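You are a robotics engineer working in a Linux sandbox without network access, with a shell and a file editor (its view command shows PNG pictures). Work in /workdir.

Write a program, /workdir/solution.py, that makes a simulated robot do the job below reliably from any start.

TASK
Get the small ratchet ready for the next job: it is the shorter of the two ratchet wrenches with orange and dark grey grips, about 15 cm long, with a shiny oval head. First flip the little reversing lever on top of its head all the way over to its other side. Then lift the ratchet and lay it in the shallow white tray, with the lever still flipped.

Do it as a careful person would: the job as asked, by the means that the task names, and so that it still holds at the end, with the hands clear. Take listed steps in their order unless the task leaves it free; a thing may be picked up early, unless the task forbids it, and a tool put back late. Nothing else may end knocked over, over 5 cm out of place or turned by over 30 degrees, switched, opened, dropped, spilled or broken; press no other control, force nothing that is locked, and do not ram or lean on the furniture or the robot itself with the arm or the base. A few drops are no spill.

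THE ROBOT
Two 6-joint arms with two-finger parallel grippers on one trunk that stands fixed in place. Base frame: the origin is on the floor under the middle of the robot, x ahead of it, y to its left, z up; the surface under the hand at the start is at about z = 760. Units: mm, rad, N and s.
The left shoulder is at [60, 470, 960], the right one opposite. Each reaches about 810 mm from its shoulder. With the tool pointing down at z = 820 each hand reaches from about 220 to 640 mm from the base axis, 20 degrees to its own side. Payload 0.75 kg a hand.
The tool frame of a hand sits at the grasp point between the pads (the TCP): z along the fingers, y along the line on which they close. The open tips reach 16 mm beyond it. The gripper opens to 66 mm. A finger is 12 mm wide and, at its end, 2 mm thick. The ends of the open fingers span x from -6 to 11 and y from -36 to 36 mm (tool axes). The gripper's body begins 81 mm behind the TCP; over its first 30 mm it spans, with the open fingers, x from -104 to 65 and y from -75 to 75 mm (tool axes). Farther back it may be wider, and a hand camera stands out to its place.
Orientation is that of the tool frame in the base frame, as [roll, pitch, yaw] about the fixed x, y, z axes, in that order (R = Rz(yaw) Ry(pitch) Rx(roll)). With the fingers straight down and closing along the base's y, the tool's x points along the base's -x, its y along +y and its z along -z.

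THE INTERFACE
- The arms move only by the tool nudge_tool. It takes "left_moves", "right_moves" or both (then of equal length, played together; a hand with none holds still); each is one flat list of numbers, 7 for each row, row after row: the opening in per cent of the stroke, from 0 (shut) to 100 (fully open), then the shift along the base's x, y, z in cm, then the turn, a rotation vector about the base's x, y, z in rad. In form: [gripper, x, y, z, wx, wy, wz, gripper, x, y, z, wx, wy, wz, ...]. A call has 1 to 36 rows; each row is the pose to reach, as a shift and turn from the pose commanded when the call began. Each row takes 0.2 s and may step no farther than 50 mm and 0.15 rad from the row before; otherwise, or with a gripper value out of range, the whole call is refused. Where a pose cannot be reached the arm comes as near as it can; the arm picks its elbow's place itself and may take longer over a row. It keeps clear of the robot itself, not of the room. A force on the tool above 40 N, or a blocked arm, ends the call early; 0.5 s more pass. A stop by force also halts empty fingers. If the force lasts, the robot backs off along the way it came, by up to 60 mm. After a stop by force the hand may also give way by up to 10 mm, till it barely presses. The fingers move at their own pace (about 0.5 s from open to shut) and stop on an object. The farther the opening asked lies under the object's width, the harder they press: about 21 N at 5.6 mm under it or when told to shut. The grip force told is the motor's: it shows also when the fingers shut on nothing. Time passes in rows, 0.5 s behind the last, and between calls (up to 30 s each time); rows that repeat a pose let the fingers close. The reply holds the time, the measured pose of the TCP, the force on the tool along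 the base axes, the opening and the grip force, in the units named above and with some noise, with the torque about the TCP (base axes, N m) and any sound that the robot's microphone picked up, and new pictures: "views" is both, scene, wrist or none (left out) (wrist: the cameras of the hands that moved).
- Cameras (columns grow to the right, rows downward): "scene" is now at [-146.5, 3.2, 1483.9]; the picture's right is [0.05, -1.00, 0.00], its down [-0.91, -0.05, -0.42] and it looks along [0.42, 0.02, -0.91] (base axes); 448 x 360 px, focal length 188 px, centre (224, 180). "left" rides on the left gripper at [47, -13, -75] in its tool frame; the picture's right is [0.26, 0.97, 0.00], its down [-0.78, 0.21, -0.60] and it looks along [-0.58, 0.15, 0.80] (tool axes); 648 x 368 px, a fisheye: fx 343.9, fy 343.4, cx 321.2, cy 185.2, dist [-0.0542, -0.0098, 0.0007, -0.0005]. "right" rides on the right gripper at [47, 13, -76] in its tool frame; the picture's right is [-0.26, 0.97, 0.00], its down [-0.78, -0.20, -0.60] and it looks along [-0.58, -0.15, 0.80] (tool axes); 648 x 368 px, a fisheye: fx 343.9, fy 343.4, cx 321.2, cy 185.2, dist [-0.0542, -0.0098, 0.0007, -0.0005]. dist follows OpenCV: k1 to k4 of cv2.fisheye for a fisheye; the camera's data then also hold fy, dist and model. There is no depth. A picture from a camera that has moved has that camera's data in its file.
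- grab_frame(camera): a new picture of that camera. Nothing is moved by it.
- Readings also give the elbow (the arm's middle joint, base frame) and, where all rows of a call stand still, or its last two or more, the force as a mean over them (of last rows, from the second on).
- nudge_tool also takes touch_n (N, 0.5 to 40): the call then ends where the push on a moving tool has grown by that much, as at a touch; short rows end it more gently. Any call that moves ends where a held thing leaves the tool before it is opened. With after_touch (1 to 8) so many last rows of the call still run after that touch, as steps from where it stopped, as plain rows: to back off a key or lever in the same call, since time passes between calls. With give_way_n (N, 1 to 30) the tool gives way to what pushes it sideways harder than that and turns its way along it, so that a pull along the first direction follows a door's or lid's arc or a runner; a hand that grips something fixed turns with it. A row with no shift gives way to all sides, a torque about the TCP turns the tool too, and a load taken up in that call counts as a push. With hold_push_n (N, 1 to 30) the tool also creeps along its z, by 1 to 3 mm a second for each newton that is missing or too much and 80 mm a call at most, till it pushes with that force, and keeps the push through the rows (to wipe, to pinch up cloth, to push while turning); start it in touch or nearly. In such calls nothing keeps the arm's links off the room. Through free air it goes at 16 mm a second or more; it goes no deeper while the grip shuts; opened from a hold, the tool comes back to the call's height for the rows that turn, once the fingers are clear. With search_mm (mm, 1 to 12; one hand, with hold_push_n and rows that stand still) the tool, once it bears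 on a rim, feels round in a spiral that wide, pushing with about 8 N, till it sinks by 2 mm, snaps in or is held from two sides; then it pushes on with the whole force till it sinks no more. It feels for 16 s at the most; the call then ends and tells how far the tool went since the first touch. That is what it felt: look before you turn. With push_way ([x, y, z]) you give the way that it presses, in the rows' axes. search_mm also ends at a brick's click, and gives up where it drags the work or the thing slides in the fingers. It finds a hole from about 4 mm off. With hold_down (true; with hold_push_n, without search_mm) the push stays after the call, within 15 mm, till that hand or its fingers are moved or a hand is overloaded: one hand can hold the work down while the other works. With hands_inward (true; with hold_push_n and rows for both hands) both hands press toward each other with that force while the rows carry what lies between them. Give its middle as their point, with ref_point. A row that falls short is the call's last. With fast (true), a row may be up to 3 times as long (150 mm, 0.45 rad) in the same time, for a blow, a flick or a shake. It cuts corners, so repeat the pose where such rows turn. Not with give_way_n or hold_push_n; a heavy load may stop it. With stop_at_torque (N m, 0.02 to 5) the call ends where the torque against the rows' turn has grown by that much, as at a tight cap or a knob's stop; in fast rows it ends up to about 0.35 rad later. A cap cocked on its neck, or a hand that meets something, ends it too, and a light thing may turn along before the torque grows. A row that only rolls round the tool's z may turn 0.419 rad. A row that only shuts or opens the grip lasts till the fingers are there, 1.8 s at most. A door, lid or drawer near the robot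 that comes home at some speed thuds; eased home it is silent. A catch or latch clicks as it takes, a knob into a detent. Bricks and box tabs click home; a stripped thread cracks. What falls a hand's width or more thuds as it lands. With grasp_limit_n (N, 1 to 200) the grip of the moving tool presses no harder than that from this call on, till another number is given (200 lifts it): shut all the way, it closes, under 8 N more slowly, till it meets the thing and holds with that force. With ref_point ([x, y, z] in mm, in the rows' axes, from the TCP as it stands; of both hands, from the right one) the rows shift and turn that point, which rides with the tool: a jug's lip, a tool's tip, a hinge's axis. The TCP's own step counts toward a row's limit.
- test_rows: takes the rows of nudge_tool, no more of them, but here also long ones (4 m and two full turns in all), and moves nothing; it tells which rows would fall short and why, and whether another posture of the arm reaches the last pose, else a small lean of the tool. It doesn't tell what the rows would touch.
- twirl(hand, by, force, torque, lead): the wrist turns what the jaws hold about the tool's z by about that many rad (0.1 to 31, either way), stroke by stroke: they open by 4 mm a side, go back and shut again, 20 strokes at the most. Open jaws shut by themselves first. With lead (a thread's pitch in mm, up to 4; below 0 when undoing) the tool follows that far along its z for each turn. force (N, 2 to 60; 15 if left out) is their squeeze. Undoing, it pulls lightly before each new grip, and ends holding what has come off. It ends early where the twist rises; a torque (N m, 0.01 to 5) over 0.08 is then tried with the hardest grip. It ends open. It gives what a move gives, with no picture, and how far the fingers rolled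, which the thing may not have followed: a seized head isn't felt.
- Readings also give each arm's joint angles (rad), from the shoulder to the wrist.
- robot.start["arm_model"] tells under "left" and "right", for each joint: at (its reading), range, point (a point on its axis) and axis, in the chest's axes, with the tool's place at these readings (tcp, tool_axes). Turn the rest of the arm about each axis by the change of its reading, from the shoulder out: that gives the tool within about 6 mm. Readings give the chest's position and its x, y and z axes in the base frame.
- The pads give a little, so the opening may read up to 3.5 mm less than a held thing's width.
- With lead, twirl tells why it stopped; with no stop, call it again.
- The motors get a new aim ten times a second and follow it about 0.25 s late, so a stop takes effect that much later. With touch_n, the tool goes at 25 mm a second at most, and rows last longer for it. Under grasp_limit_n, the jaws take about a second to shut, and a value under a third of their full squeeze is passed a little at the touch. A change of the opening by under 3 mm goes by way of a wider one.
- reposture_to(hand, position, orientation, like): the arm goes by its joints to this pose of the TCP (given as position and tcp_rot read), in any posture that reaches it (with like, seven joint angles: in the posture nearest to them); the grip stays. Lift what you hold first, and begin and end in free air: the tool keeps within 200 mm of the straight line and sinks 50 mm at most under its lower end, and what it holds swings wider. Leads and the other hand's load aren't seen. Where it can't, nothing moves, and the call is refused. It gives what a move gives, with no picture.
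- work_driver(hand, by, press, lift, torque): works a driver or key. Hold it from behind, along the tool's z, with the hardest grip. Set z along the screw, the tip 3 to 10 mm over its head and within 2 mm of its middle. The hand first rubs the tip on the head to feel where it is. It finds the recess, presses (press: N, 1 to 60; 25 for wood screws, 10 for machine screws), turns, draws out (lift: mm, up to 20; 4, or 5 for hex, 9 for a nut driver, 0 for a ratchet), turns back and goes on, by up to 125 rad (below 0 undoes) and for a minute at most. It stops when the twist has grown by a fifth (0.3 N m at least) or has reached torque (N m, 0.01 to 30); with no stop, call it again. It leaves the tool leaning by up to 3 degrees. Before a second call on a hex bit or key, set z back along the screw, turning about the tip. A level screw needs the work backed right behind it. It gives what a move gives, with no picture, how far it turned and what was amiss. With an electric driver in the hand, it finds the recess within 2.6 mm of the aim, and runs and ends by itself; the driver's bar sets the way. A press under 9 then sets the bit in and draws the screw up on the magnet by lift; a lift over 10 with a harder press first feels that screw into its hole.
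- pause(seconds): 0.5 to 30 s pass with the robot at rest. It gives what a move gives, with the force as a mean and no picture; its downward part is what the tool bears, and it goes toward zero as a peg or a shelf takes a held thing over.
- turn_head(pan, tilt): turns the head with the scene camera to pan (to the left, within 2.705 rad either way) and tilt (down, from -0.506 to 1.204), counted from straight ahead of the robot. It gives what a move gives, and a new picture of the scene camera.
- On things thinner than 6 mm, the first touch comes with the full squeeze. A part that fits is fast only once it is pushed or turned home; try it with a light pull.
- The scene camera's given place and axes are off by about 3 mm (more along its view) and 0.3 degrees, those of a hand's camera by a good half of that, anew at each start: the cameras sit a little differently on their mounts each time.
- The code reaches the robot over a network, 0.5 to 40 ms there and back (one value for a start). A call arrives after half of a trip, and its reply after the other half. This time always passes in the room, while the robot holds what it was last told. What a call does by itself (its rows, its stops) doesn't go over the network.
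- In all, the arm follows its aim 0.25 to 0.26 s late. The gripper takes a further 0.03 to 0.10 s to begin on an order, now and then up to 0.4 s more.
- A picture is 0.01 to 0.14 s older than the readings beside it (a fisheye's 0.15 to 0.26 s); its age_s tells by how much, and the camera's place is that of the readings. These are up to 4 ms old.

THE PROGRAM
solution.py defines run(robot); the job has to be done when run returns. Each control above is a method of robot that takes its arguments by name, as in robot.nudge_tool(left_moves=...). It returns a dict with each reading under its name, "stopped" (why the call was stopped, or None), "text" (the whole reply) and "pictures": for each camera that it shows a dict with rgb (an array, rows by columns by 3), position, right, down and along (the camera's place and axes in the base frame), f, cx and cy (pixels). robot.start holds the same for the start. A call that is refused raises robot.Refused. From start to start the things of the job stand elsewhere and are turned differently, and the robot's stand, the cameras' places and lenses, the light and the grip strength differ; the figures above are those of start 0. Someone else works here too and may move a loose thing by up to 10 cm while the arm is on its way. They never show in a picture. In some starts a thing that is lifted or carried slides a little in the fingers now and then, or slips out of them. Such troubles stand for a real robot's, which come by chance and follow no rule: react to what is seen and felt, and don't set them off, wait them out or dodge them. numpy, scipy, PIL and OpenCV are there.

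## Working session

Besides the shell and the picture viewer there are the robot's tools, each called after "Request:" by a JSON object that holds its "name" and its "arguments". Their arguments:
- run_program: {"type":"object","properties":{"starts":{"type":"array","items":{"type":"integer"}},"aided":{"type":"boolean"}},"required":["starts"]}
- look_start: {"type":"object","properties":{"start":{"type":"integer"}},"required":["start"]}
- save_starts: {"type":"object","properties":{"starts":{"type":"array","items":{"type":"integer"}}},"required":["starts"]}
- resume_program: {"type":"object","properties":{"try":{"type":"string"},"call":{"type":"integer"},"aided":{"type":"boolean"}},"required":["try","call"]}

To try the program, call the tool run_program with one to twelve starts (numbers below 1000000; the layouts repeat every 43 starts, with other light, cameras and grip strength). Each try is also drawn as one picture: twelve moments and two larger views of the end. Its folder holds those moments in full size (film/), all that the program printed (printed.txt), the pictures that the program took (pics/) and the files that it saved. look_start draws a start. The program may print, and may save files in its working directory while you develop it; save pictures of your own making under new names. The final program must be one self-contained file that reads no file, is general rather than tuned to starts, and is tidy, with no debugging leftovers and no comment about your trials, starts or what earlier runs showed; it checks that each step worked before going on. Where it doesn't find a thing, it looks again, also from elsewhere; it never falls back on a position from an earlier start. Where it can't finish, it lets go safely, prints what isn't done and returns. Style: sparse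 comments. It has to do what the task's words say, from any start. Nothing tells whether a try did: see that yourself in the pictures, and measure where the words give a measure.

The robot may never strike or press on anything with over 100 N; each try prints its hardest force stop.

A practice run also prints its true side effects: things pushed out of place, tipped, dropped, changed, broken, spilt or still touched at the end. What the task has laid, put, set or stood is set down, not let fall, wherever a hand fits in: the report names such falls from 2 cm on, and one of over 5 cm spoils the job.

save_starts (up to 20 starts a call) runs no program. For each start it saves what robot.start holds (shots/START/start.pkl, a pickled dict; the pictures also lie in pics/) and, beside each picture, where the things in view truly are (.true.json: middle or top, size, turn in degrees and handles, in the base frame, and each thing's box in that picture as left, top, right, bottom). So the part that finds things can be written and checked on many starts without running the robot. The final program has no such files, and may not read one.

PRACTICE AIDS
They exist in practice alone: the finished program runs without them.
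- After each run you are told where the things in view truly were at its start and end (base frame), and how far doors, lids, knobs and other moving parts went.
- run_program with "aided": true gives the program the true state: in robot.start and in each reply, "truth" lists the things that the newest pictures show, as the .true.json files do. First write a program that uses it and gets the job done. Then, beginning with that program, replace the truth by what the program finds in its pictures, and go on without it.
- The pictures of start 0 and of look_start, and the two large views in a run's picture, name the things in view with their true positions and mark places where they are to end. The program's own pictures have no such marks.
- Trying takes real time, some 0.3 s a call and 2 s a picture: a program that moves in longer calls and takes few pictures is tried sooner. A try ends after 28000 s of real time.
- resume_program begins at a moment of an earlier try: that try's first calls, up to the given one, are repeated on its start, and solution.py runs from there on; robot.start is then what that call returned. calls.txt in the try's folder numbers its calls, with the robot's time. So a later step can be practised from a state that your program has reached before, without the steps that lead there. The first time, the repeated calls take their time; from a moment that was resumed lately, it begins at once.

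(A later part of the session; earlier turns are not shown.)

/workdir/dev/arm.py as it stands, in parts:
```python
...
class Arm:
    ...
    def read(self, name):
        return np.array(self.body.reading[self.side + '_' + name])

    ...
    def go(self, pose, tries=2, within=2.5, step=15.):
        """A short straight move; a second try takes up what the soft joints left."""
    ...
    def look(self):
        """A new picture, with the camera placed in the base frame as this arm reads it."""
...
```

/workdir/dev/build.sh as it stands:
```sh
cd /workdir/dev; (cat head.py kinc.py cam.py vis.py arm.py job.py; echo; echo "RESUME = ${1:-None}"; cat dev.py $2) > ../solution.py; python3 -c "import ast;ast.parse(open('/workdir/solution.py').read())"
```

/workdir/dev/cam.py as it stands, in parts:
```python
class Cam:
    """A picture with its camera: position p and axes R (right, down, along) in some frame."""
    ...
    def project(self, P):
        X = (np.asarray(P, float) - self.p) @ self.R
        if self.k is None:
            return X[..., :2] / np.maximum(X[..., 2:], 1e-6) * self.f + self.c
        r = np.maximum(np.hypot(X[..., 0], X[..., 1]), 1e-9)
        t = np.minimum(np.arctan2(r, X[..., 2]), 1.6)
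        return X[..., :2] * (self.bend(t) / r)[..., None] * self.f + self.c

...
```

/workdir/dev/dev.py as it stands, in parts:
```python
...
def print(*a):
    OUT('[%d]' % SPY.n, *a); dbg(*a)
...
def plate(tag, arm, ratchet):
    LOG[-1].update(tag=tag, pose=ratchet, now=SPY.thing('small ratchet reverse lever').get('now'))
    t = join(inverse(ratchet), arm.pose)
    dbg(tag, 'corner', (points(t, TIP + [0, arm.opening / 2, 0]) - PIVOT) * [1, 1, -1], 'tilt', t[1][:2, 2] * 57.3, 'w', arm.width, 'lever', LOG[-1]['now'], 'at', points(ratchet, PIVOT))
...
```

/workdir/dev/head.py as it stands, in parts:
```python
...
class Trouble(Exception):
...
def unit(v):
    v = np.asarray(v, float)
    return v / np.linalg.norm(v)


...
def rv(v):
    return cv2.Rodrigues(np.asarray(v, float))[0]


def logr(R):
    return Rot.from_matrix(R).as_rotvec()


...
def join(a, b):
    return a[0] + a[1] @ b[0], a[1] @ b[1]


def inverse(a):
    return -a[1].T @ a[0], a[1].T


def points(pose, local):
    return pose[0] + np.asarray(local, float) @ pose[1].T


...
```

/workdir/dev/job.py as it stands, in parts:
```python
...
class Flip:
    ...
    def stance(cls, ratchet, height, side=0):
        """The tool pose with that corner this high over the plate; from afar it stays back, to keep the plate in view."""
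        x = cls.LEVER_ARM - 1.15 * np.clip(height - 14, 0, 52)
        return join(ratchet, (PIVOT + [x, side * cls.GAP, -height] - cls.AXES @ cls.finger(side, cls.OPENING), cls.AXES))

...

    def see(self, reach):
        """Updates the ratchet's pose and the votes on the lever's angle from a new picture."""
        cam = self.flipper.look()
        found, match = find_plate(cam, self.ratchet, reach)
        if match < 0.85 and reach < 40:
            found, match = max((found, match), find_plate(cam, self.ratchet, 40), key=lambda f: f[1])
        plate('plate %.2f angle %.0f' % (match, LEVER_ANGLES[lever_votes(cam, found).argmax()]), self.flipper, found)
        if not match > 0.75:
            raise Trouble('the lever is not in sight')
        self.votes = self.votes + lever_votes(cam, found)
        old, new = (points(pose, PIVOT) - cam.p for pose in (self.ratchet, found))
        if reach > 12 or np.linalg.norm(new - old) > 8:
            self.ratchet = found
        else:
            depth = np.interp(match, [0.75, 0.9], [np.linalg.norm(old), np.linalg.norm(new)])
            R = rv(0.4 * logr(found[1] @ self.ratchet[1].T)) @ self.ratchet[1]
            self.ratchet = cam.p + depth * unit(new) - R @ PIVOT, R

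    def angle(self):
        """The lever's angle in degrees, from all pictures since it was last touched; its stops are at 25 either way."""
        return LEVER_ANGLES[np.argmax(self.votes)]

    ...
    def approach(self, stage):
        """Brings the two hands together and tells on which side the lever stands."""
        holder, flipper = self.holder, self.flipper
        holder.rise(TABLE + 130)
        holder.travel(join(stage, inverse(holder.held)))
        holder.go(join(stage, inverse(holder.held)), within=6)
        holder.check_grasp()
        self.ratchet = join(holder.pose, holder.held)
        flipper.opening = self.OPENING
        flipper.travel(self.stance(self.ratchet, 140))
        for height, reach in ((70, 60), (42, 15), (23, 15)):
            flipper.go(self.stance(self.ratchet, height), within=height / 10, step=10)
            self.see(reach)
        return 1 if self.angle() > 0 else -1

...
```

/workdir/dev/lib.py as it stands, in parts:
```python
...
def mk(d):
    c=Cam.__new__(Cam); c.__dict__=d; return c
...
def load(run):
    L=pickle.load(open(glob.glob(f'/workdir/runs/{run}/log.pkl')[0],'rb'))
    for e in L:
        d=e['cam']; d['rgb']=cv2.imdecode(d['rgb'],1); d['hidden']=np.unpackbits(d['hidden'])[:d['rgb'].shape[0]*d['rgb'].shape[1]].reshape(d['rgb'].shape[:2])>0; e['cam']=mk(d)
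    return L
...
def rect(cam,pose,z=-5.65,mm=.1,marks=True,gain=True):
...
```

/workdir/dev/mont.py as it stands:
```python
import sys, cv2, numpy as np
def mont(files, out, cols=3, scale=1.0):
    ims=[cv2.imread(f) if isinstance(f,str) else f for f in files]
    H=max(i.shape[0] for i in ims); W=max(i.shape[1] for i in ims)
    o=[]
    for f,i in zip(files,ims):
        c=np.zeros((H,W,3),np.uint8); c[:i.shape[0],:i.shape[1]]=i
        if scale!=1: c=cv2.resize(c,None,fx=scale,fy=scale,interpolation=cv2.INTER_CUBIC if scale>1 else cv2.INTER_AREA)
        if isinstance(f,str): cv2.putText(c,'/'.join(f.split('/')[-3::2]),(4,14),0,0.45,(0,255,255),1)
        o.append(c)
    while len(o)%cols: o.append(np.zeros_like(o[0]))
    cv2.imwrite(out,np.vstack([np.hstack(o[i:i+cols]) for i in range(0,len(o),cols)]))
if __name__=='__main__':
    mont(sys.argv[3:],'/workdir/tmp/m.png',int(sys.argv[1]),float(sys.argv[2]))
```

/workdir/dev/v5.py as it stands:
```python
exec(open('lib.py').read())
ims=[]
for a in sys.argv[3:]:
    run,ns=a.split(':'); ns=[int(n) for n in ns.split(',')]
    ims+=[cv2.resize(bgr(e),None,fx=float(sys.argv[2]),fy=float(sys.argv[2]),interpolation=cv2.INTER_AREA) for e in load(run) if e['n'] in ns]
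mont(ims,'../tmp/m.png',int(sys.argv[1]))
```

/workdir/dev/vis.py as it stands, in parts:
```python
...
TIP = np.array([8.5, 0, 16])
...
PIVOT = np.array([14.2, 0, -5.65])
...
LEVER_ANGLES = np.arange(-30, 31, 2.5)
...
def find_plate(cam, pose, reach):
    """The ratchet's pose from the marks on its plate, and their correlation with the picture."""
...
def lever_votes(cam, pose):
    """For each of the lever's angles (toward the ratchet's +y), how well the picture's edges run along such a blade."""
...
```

Request:
{"name": "run_program", "arguments": {"starts": [1002]}}

```text
start 1002: the program ran to its end; ended at 249 s after 172 calls; force stops 0; side effects: none; picture: runs/033_start1002/film.png
truly, at the start (base frame, mm): small ratchet middle [254.0, 95.0, 771.0], turned 96.0 degrees; spares tray top [338.0, -159.0, 763.0], turned -176.0 degrees; star bit socket middle [249.0, 35.0, 791.0], turned 96.0 degrees; small ratchet drive middle [255.0, 36.0, 779.0], turned to 0.0 degrees (shut 0.0, open 360.0); spares tray middle [338.0, -159.0, 771.0], turned -176.0 degrees; spinner handle middle [585.0, 206.0, 772.0], turned 100.0 degrees; long spline bit middle [568.0, 28.0, 774.0], turned -102.0 degrees; long spline bit middle [583.0, 25.0, 774.0], turned -102.0 degrees; long hex bit middle [598.0, 23.0, 774.0], turned -102.0 degrees; long hex bit middle [614.0, 19.0, 774.0], turned -102.0 degrees; worn sealing ring middle [592.0, 272.0, 769.0], turned -90.0 degrees; big ratchet middle [663.0, 106.0, 778.0], turned 177.0 degrees; reducer cover middle [596.0, 271.0, 766.0], turned -90.0 degrees; long star bit middle [651.0, 11.0, 774.0], turned -102.0 degrees; bit case middle [656.0, 16.0, 770.0], turned -102.0 degrees; long star bit middle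 [668.0, 8.0, 774.0], turned -102.0 degrees
truly, at the end (base frame, mm): small ratchet reverse lever middle [389.0, -150.0, 769.0], turned to 25.0 degrees (shut -25.0, open 25.0); small ratchet middle [346.0, -153.0, 775.0], turned 179.0 degrees; spares tray top [338.0, -165.0, 763.0], turned -176.0 degrees; star bit socket middle [404.0, -168.0, 794.0], turned 179.0 degrees; spares tray middle [338.0, -165.0, 771.0], turned -176.0 degrees; small ratchet release button middle [405.0, -150.0, 770.0], slid to -0.0 (shut 0.0, open 3.0); loose bolt middle [537.0, -487.0, 768.0], turned 68.0 degrees; loose bolt middle [530.0, -513.0, 768.0], turned -21.0 degrees; spinner handle middle [585.0, 206.0, 772.0], turned 100.0 degrees; reducer body middle [597.0, 362.0, 783.0], turned -90.0 degrees; worn sealing ring middle [592.0, 272.0, 769.0], turned -90.0 degrees; reducer cover middle [596.0, 271.0, 766.0], turned -90.0 degrees; loose bolt middle [586.0, -488.0, 768.0], turned -86.0 degrees; loose bolt middle [562.0, -523.0, 768.0], turned 13.0 degrees; bolt tray middle [560.0, -530.0, 770.0], turned -88.0 degrees; loose bolt middle [556.0, -551.0, 768.0], turned 111.0 degrees
truly, parts that move: small ratchet drive turns from 0 (shut) to 360 (open) degrees: 0 at the start, 0 to 0 on the way, -0 at the end; bit case catch turns from 0 (shut) to 25 (open) degrees: -0 at the start, -0 to -0 on the way, -0 at the end; test pump slides from 0 (shut) to 55 (open) mm: -0 at the start, -0 to -0 on the way, -0 at the end; bit case lid turns from 0 (shut) to 180 (open) degrees: 180 at the start, 180 to 180 on the way, 180 at the end; small ratchet reverse lever turns from -25 (shut) to 25 (open) degrees: -25 at the start, -25 to 25 on the way, 25 at the end; small ratchet release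 button slides from 0 (shut) to 3 (open) mm: -0 at the start, -0 to -0 on the way, -0 at the end
[55] Trouble: the lever is not in sight
[172] end t 248.5 calls 172 pictures 45
```

```bash
cd /workdir/runs/033_start1002; grep -E 'plate|Trouble|pushed|held|spot|down' dbg.txt | cut -c1-135
```

```text
[13]   spot [247.4 116.7 777. ] overlap 0.99 height -0 pitch -0.02 seen 1.00
[15]   spot [248.2 118.3 777. ] overlap 0.99 height -1 pitch -0.03 seen 1.00
[24] held 0.98 left shank in tool [2.3 0.1 8.5] X [57.3  0.2  1.1] roll -32 at [255.5  80.6 826.3] true None lever None
[27] down left shank in tool [2.3 0.1 8.5] X [57.3  0.2  1.1] roll -32 at [328.5  15.9 768.7] true None lever None
[34]   spot [326.   34.4 777. ] overlap 0.99 height -11 pitch -0.11 seen 1.00
[36]   spot [317.2  47.5 777. ] overlap 0.98 height -5 pitch -0.05 seen 1.00
[46] held 0.97 right shank in tool [ 5.4 -0.8 10.2] X [57.2  1.7  1.8] roll -30 at [336.5  19.2 823.4] true None lever None
[51] held 0.98 right shank in tool [ 5.3 -0.9 12.3] X [57.3  1.4 -0.2] roll -102 at [339.8   2.6 910.1] true None lever None
[55] plate 0.58 angle -22 corner [-9.9 -8.9 77.5] tilt [17.9  2.3] w 36.1 lever None at [406.2  -2.7 934.1]
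[55] Trouble: the lever is not in sight
[64] held 0.97 right shank in tool [ 4.6 -2.8 16.8] X [57.2  2.4 -0.6] roll -86 at [339.5   3.9 906.2] true None lever None
[68] plate 0.97 angle -28 corner [-14.2  13.5  88.2] tilt [13.1 -3.9] w 36.1 lever None at [398.9  15.8 927.7]
[71] plate 0.97 angle -25 corner [-26.8  -6.3  43.6] tilt [17.5  0. ] w 36.1 lever None at [398.1  14.4 930.7]
[73] plate 0.96 angle -25 corner [ -5.2 -16.9  23.4] tilt [18.4  0.2] w 36.1 lever None at [397.   13.8 930.4]
[76] plate 0.90 angle -25 corner [  4.4 -19.4  12.3] tilt [19.2 -0.2] w 36.1 lever None at [396.2  13.7 928.9]
[81] plate 0.91 angle -22 corner [ 6.9 -7.4  5.6] tilt [18.6  3.1] w 36.1 lever None at [397.   13.6 929.2]
[86] plate 0.88 angle -28 corner [ 4.9 -8.6 -1.4] tilt [17.   3.1] w 36.1 lever None at [396.6  13.3 928.9]
[89] plate 0.93 angle 22 corner [ 6.6  0.6 -0.8] tilt [17.6  9.2] w 10.4 lever None at [396.9  13.1 925.7]
[92] plate 0.97 angle 25 corner [ -8.4 -13.9  22.2] tilt [17.9  4. ] w 36.3 lever None at [396.9  14.3 925.3]
[92] pushed ['click'] False out -0.5 over -0.9 angle 25
[99] held 0.98 right shank in tool [ 5.1 -0.6 13. ] X [57.3  0.9 -0.2] roll -46 at [ 356.2 -155.1  863.8] true None lever None
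[103] down right shank in tool [ 5.1 -0.6 13. ] X [57.3  0.9 -0.2] roll -46 at [ 359.3 -149.7  764.4] true None lever None
[112]   spot [ 341.9 -178.2  777. ] overlap 0.98 height -2 pitch 0.02 seen 1.00
[114]   spot [ 338.5 -161.8  777. ] overlap 0.99 height 2 pitch -0.04 seen 1.00
[124] held 0.99 right shank in tool [ 3.5 -0.2 10.4] X [57.3  0.8 -1.1] roll -47 at [ 372.  -155.4  825. ] true None lever None
[129] held 0.98 right shank in tool [ 3.7  0.1 10.9] X [57.2  0.2 -3. ] roll -21 at [339.7  -1.5 907.2] true None lever None
[132] plate 0.96 angle 25 corner [-46.4 -54.6  81.2] tilt [15.4  7. ] w 36.3 lever None at [359.4 -17.3 936.4]
[134] plate 0.96 angle 20 corner [-24.1 -19.   44.4] tilt [18.4  1.3] w 36.3 lever None at [359.2 -20.1 938.2]
[136] plate 0.96 angle 20 corner [ -5.5 -19.6  24.1] tilt [18.3 -0.1] w 36.3 lever None at [359.  -21.  936.7]
[138] plate 0.96 angle 20 corner [ 7.1 -9.3 13.6] tilt [18.8  0.5] w 36.3 lever None at [359.3 -21.8 936.9]
[143] plate 0.95 angle 18 corner [ 5.6 -7.7  5.3] tilt [18.4  1.1] w 36.3 lever None at [358.3 -21.5 936.9]
[148] plate 0.94 angle 18 corner [ 5.1 -7.8 -1.3] tilt [18.6  1.1] w 36.3 lever None at [358.3 -21.1 936.3]
[151] plate 0.93 angle 12 corner [ 6.7 -0.4 -1.5] tilt [19.7  2.4] w 11.6 lever None at [362.  -23.4 936.2]
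[154] plate 0.96 angle 20 corner [-7.1 -7.8 23.1] tilt [18.6  1.5] w 35.9 lever None at [360.7 -22.  936.8]
[154] pushed [] True out 0.5 over -1.6 angle 20
[160] held 0.99 right shank in tool [ 3.2 -0.2 10.7] X [57.2  0.9 -3.1] roll -57 at [ 355.7 -154.8  860.8] true None lever None
[162] down right shank in tool [ 3.2 -0.2 10.7] X [57.2  0.9 -3.1] roll -56 at [ 356.4 -152.7  766.4] true None lever None
[171]   spot [ 333.5 -176.2  777. ] overlap 0.98 height -4 pitch 0.01 seen 1.00
```

```bash
cd /workdir/runs/033_start1002; awk -F'[][]' '$2>=94 && $2<=116' dbg.txt | cut -c1-175; cd /workdir/dev; python3 v5.py 2 1 033_start1002:55,68,112,114
```

```text
[97] tray match 1.66
[97] tray [ 341.1 -158.6  782. ] yaw 5.4 true []
[99] held 0.98 right shank in tool [ 5.1 -0.6 13. ] X [57.3  0.9 -0.2] roll -46 at [ 356.2 -155.1  863.8] true None lever None
[103] touch True left -9.6 [ 1.6  1.6 -2.3]
[103] down right shank in tool [ 5.1 -0.6 13. ] X [57.3  0.9 -0.2] roll -46 at [ 359.3 -149.7  764.4] true None lever None
[110] tray match 1.63
[110] tray [ 341.2 -164.   782. ] yaw 3.8 true []
[110] places 217.0 [ 322.5 -152.9  764. ] [520.2 192.2 777. ] [242.3 685.7 777. ] [ 350.7 -158.8  777. ] [519.7 193.4 777. ] [277.   0. 771.]
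[112]   spot [ 341.9 -178.2  777. ] overlap 0.98 height -2 pitch 0.02 seen 1.00
[112] tray match 1.33
[112] in tray False [101.5   2.7 -15.8 -42.1  12.5 -12.1] roll -36
[114]   spot [ 338.5 -161.8  777. ] overlap 0.99 height 2 pitch -0.04 seen 1.00
[114] mid right shank in tool [-75.7  12.3  76.4] X [57.3  0.4  1.4] roll -41 at [ 374.1 -155.5  774.4] true None lever None
```

View /workdir/tmp/m.png

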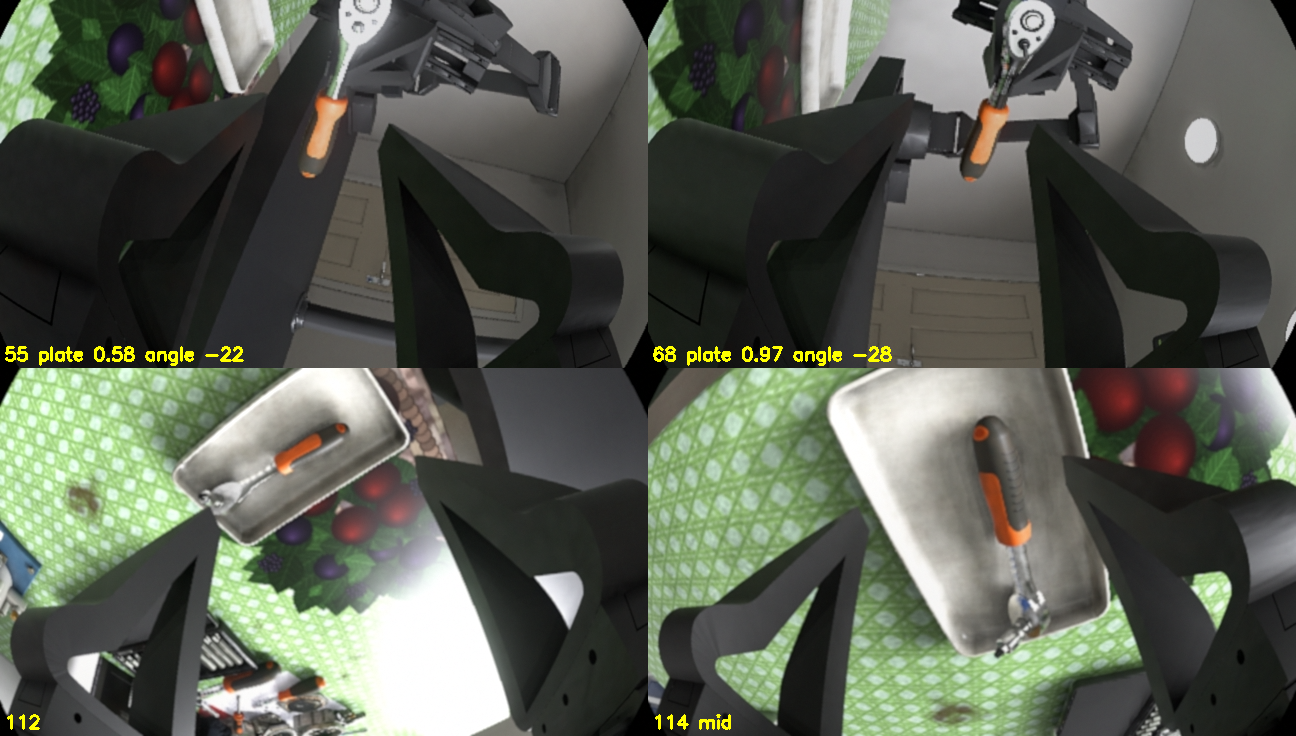

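```bash
cd /workdir/dev; cat > t32.py <<'E'
from lib import *
rows = []
for d in sorted(glob.glob('/workdir/runs/02[3-9]_*') + glob.glob('/workdir/runs/03[013]_*')):
    try: L = pickle.load(open(d + '/log.pkl', 'rb'))
    except Exception: continue
    for a, e in zip(L, L[1:]):
        if a.get('tag', '').startswith('held') and e.get('tag', '').startswith('plate'):
            cam = mk(e['cam']); uv = cam.project(points(e['pose'], [0, 0, -5.65]))
            tt = join(inverse(e['pose']), e['tool'])
            rows.append([*uv, *(points(tt, TIP + [0, 18, 0]) - PIVOT) * [1, 1, -1], float(e['tag'].split()[1]), e['side'] == 'left'])
rows = np.array(rows); print(len(rows))
for p in (0, 5, 25, 50, 75, 95, 100): print(p, np.percentile(rows, p, axis=0))
print(rows[np.argsort(rows[:, 1])][:6]); print(rows[np.argsort(rows[:, 1])][-4:]); print(rows[np.argsort(rows[:, 5])][:4])
E
python3 t32.py; cat /workdir/runs/032_start1002/pics/122_left.json | head -c 600
```

```text
74
0 [ 246.15    1.61 -133.32  -54.6    49.21    0.38    0.  ]
5 [278.01  29.68 -71.79 -43.83  53.13   0.85   0.  ]
25 [301.73  52.76 -54.34 -28.25  62.17   0.94   1.  ]
50 [319.39  65.07 -48.67 -19.86  67.63   0.96   1.  ]
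75 [338.56  80.5  -39.11 -12.82  76.29   0.98   1.  ]
95 [369.35 104.76 -19.85  -6.28  82.1    0.98   1.  ]
100 [388.3  115.51  -7.29  13.49 112.82   0.99   1.  ]
[[366.12   1.61  -9.93  -8.9   77.5    0.58   1.  ]
 [364.64   9.5   -7.29 -10.69  82.68   0.82   1.  ]
 [383.95  20.61 -14.24  13.49  88.17   0.97   1.  ]
 [368.75  22.44 -16.26  -8.64  69.34   0.99   1.  ]
 [282.69  33.58 -28.78 -35.04  80.44   0.91   0.  ]
 [338.07  36.09 -33.12 -15.41  72.8    0.98   1.  ]]
[[319.69 106.91 -66.94 -10.64  61.01   0.91   1.  ]
 [280.68 107.78 -48.68 -47.58  53.19   0.87   0.  ]
 [286.49 107.83 -72.35 -50.08  59.25   0.89   0.  ]
 [300.38 115.51 -61.76 -44.49  53.     0.9    0.  ]]
[[ 246.15   98.78 -133.32  -32.71  112.82    0.38    1.  ]
 [ 297.15   85.25  -71.48   -5.24   79.29    0.46    1.  ]
 [ 366.12    1.61   -9.93   -8.9    77.5     0.58    1.  ]
 [ 364.64    9.5    -7.29  -10.69   82.68    0.82    1.  ]]
{"position": [442.5, 127.0, 885.4], "right": [0.2892, 0.082, 0.9538], "down": [-0.7295, 0.664, 0.1641], "along": [-0.6198, -0.7432, 0.2519], "f": 343.9, "cx": 321.2, "cy": 185.2, "fy": 343.4, "dist": [-0.0542, -0.0098, 0.0007, -0.0005], "model": "fisheye", "age_s": 0.253}
```

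```bash
cd /workdir/dev; cat > t33.py <<'E'
from lib import *
from PIL import Image
def pic(n):
    f = glob.glob('/workdir/runs/032_start1002/pics/%03d_*.json' % n)[0]
    d = json.load(open(f)); d['rgb'] = np.array(Image.open(f[:-5] + '.png')); return Cam(d)
L = [e for e in load('033_start1002') if e.get('tag', '').startswith('plate')]
def local(e): return join(inverse((e['cam'].p, e['cam'].R)), e['pose'])
ref = {e['n']: local(e) for e in L}
ims = []
for n, r in ((83, 68), (86, 71), (89, 73), (92, 76), (98, 81), (104, 86), (107, 89), (112, 89), (118, 89), (122, 92), (165, 132), (167, 134), (170, 136), (174, 138), (179, 143), (182, 148), (185, 151), (201, 132)):
    cam = pic(n); p0 = join((cam.p, cam.R), ref[r])
    res = [find_plate(cam, p0, k) for k in (15, 40, 60)]
    pose, m = max(res, key=lambda f: f[1])
    print(n, ['%.2f' % f[1] for f in res], LEVER_ANGLES[lever_votes(cam, pose).argmax()])
    im = rect(cam, pose, mm=.15); cv2.putText(im, '%d %.2f' % (n, m), (4, 14), 0, .5, (0, 255, 255), 1); ims.append(im)
mont(ims, '/workdir/tmp/m.png', 9)
E
python3 t33.py
```

```text
83 ['0.98', '0.98', '0.98'] -25.0
86 ['0.97', '0.97', '0.97'] -25.0
89 ['0.97', '0.97', '0.97'] -25.0
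92 ['0.93', '0.93', '0.93'] -25.0
98 ['0.92', '0.92', '0.92'] -25.0
104 ['0.89', '0.89', '0.89'] -22.5
107 ['0.94', '0.94', '0.94'] 7.5
112 ['0.94', '0.94', '0.94'] 25.0
118 ['0.94', '0.94', '0.94'] 25.0
122 ['0.96', '0.96', '0.96'] 20.0
165 ['0.39', '0.85', '0.85'] 25.0
167 ['0.90', '0.90', '0.90'] 22.5
170 ['0.91', '0.91', '0.91'] 22.5
174 ['0.91', '0.91', '0.91'] 20.0
179 ['0.91', '0.91', '0.91'] 20.0
182 ['0.91', '0.91', '0.91'] 17.5
185 ['0.63', '0.63', '0.63'] 15.0
201 ['0.46', '0.75', '0.75'] 27.5
```

View /workdir/tmp/m.png

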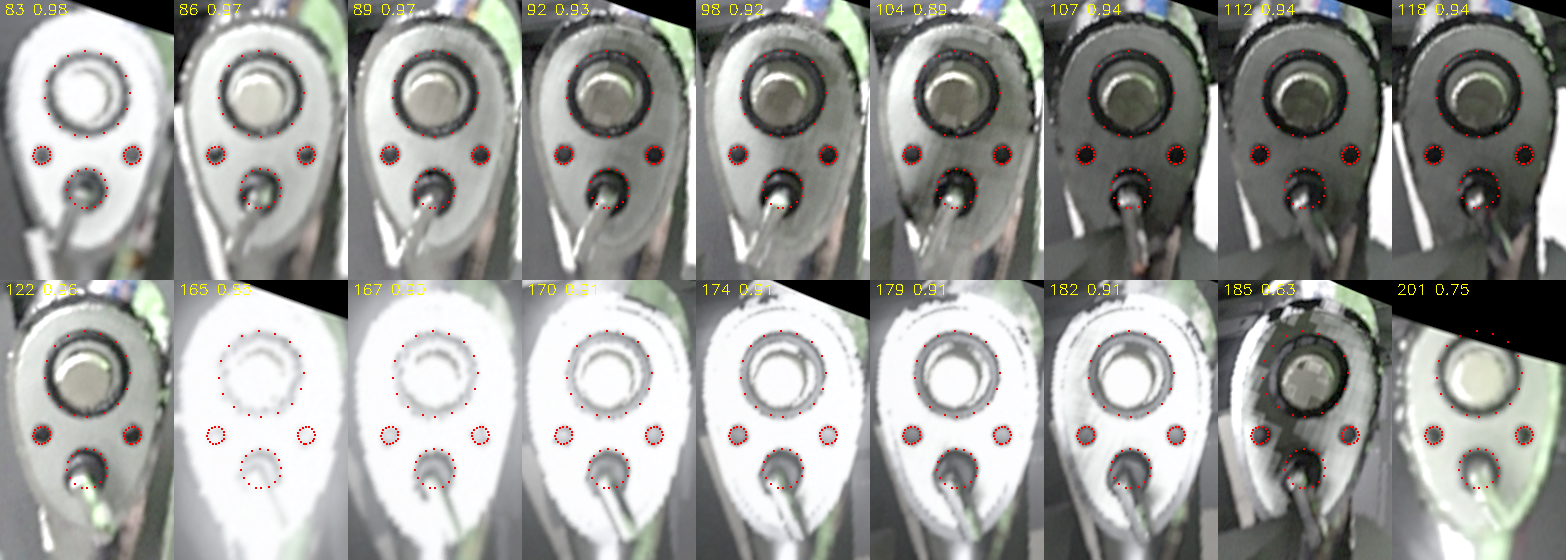

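```bash
cd /workdir/dev; python3 - <<'E'
s = open('job.py').read()
def rep(a, b):
    global s
    assert s.count(a) == 1, a
    s = s.replace(a, b)
i, j = s.index('    def see(self, reach):'), s.index('    def angle(self):')
s = s[:i] + '''    def glimpse(self, reach):
        """Updates the ratchet's pose and the votes on the lever's angle, if a new picture shows the plate."""
        cam = self.flipper.look()
        found, match = find_plate(cam, self.ratchet, reach)
        if match < 0.85 and reach < 40:
            found, match = max((found, match), find_plate(cam, self.ratchet, 40), key=lambda f: f[1])
        plate('plate %.2f angle %.0f' % (match, LEVER_ANGLES[lever_votes(cam, found).argmax()]), self.flipper, found)
        old, new = (points(pose, PIVOT) - cam.p for pose in (self.ratchet, found))
        close = np.linalg.norm(new - old) < 8
        if match > 0.75 and (reach > 12 or not close):
            self.ratchet = found
        elif match > 0.55 and close:
            depth = np.interp(match, [0.75, 0.9], [np.linalg.norm(old), np.linalg.norm(new)])
            R = rv(0.4 * logr(found[1] @ self.ratchet[1].T)) @ self.ratchet[1]
            self.ratchet = cam.p + depth * unit(new) - R @ PIVOT, R
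        else:
            return False
        self.votes = self.votes + lever_votes(cam, found)
        return True

    def see(self, reach):
        if not self.glimpse(reach):
            raise Trouble('the lever is not in sight')

''' + s[j:]
rep('''        for height, reach in ((70, 60), (42, 15), (23, 15)):
            flipper.go(self.stance(self.ratchet, height), within=height / 10, step=10)
            self.see(reach)
''', '''        p, R = self.stance(self.ratchet, 70)
        flipper.go((p + 8 * R[:, 0], R), within=7, step=10)
        if not self.glimpse(60):
            flipper.go((p + 35 * R[:, 0], R), within=7, step=10)
            self.see(60)
        for height in (42, 23):
            flipper.go(self.stance(self.ratchet, height), within=height / 10, step=10)
            self.see(15)
''')
open('job.py', 'w').write(s)
E
sh build.sh; python3 - <<'E'
import numpy as np
z = np.array([np.tan(.33), 0, 1]); z /= np.linalg.norm(z); x = np.array([-1., 0, 0]); x -= x @ z * z; print(x / np.linalg.norm(x))
E
```

```text
[-0.94604234  0.          0.32404303]
```

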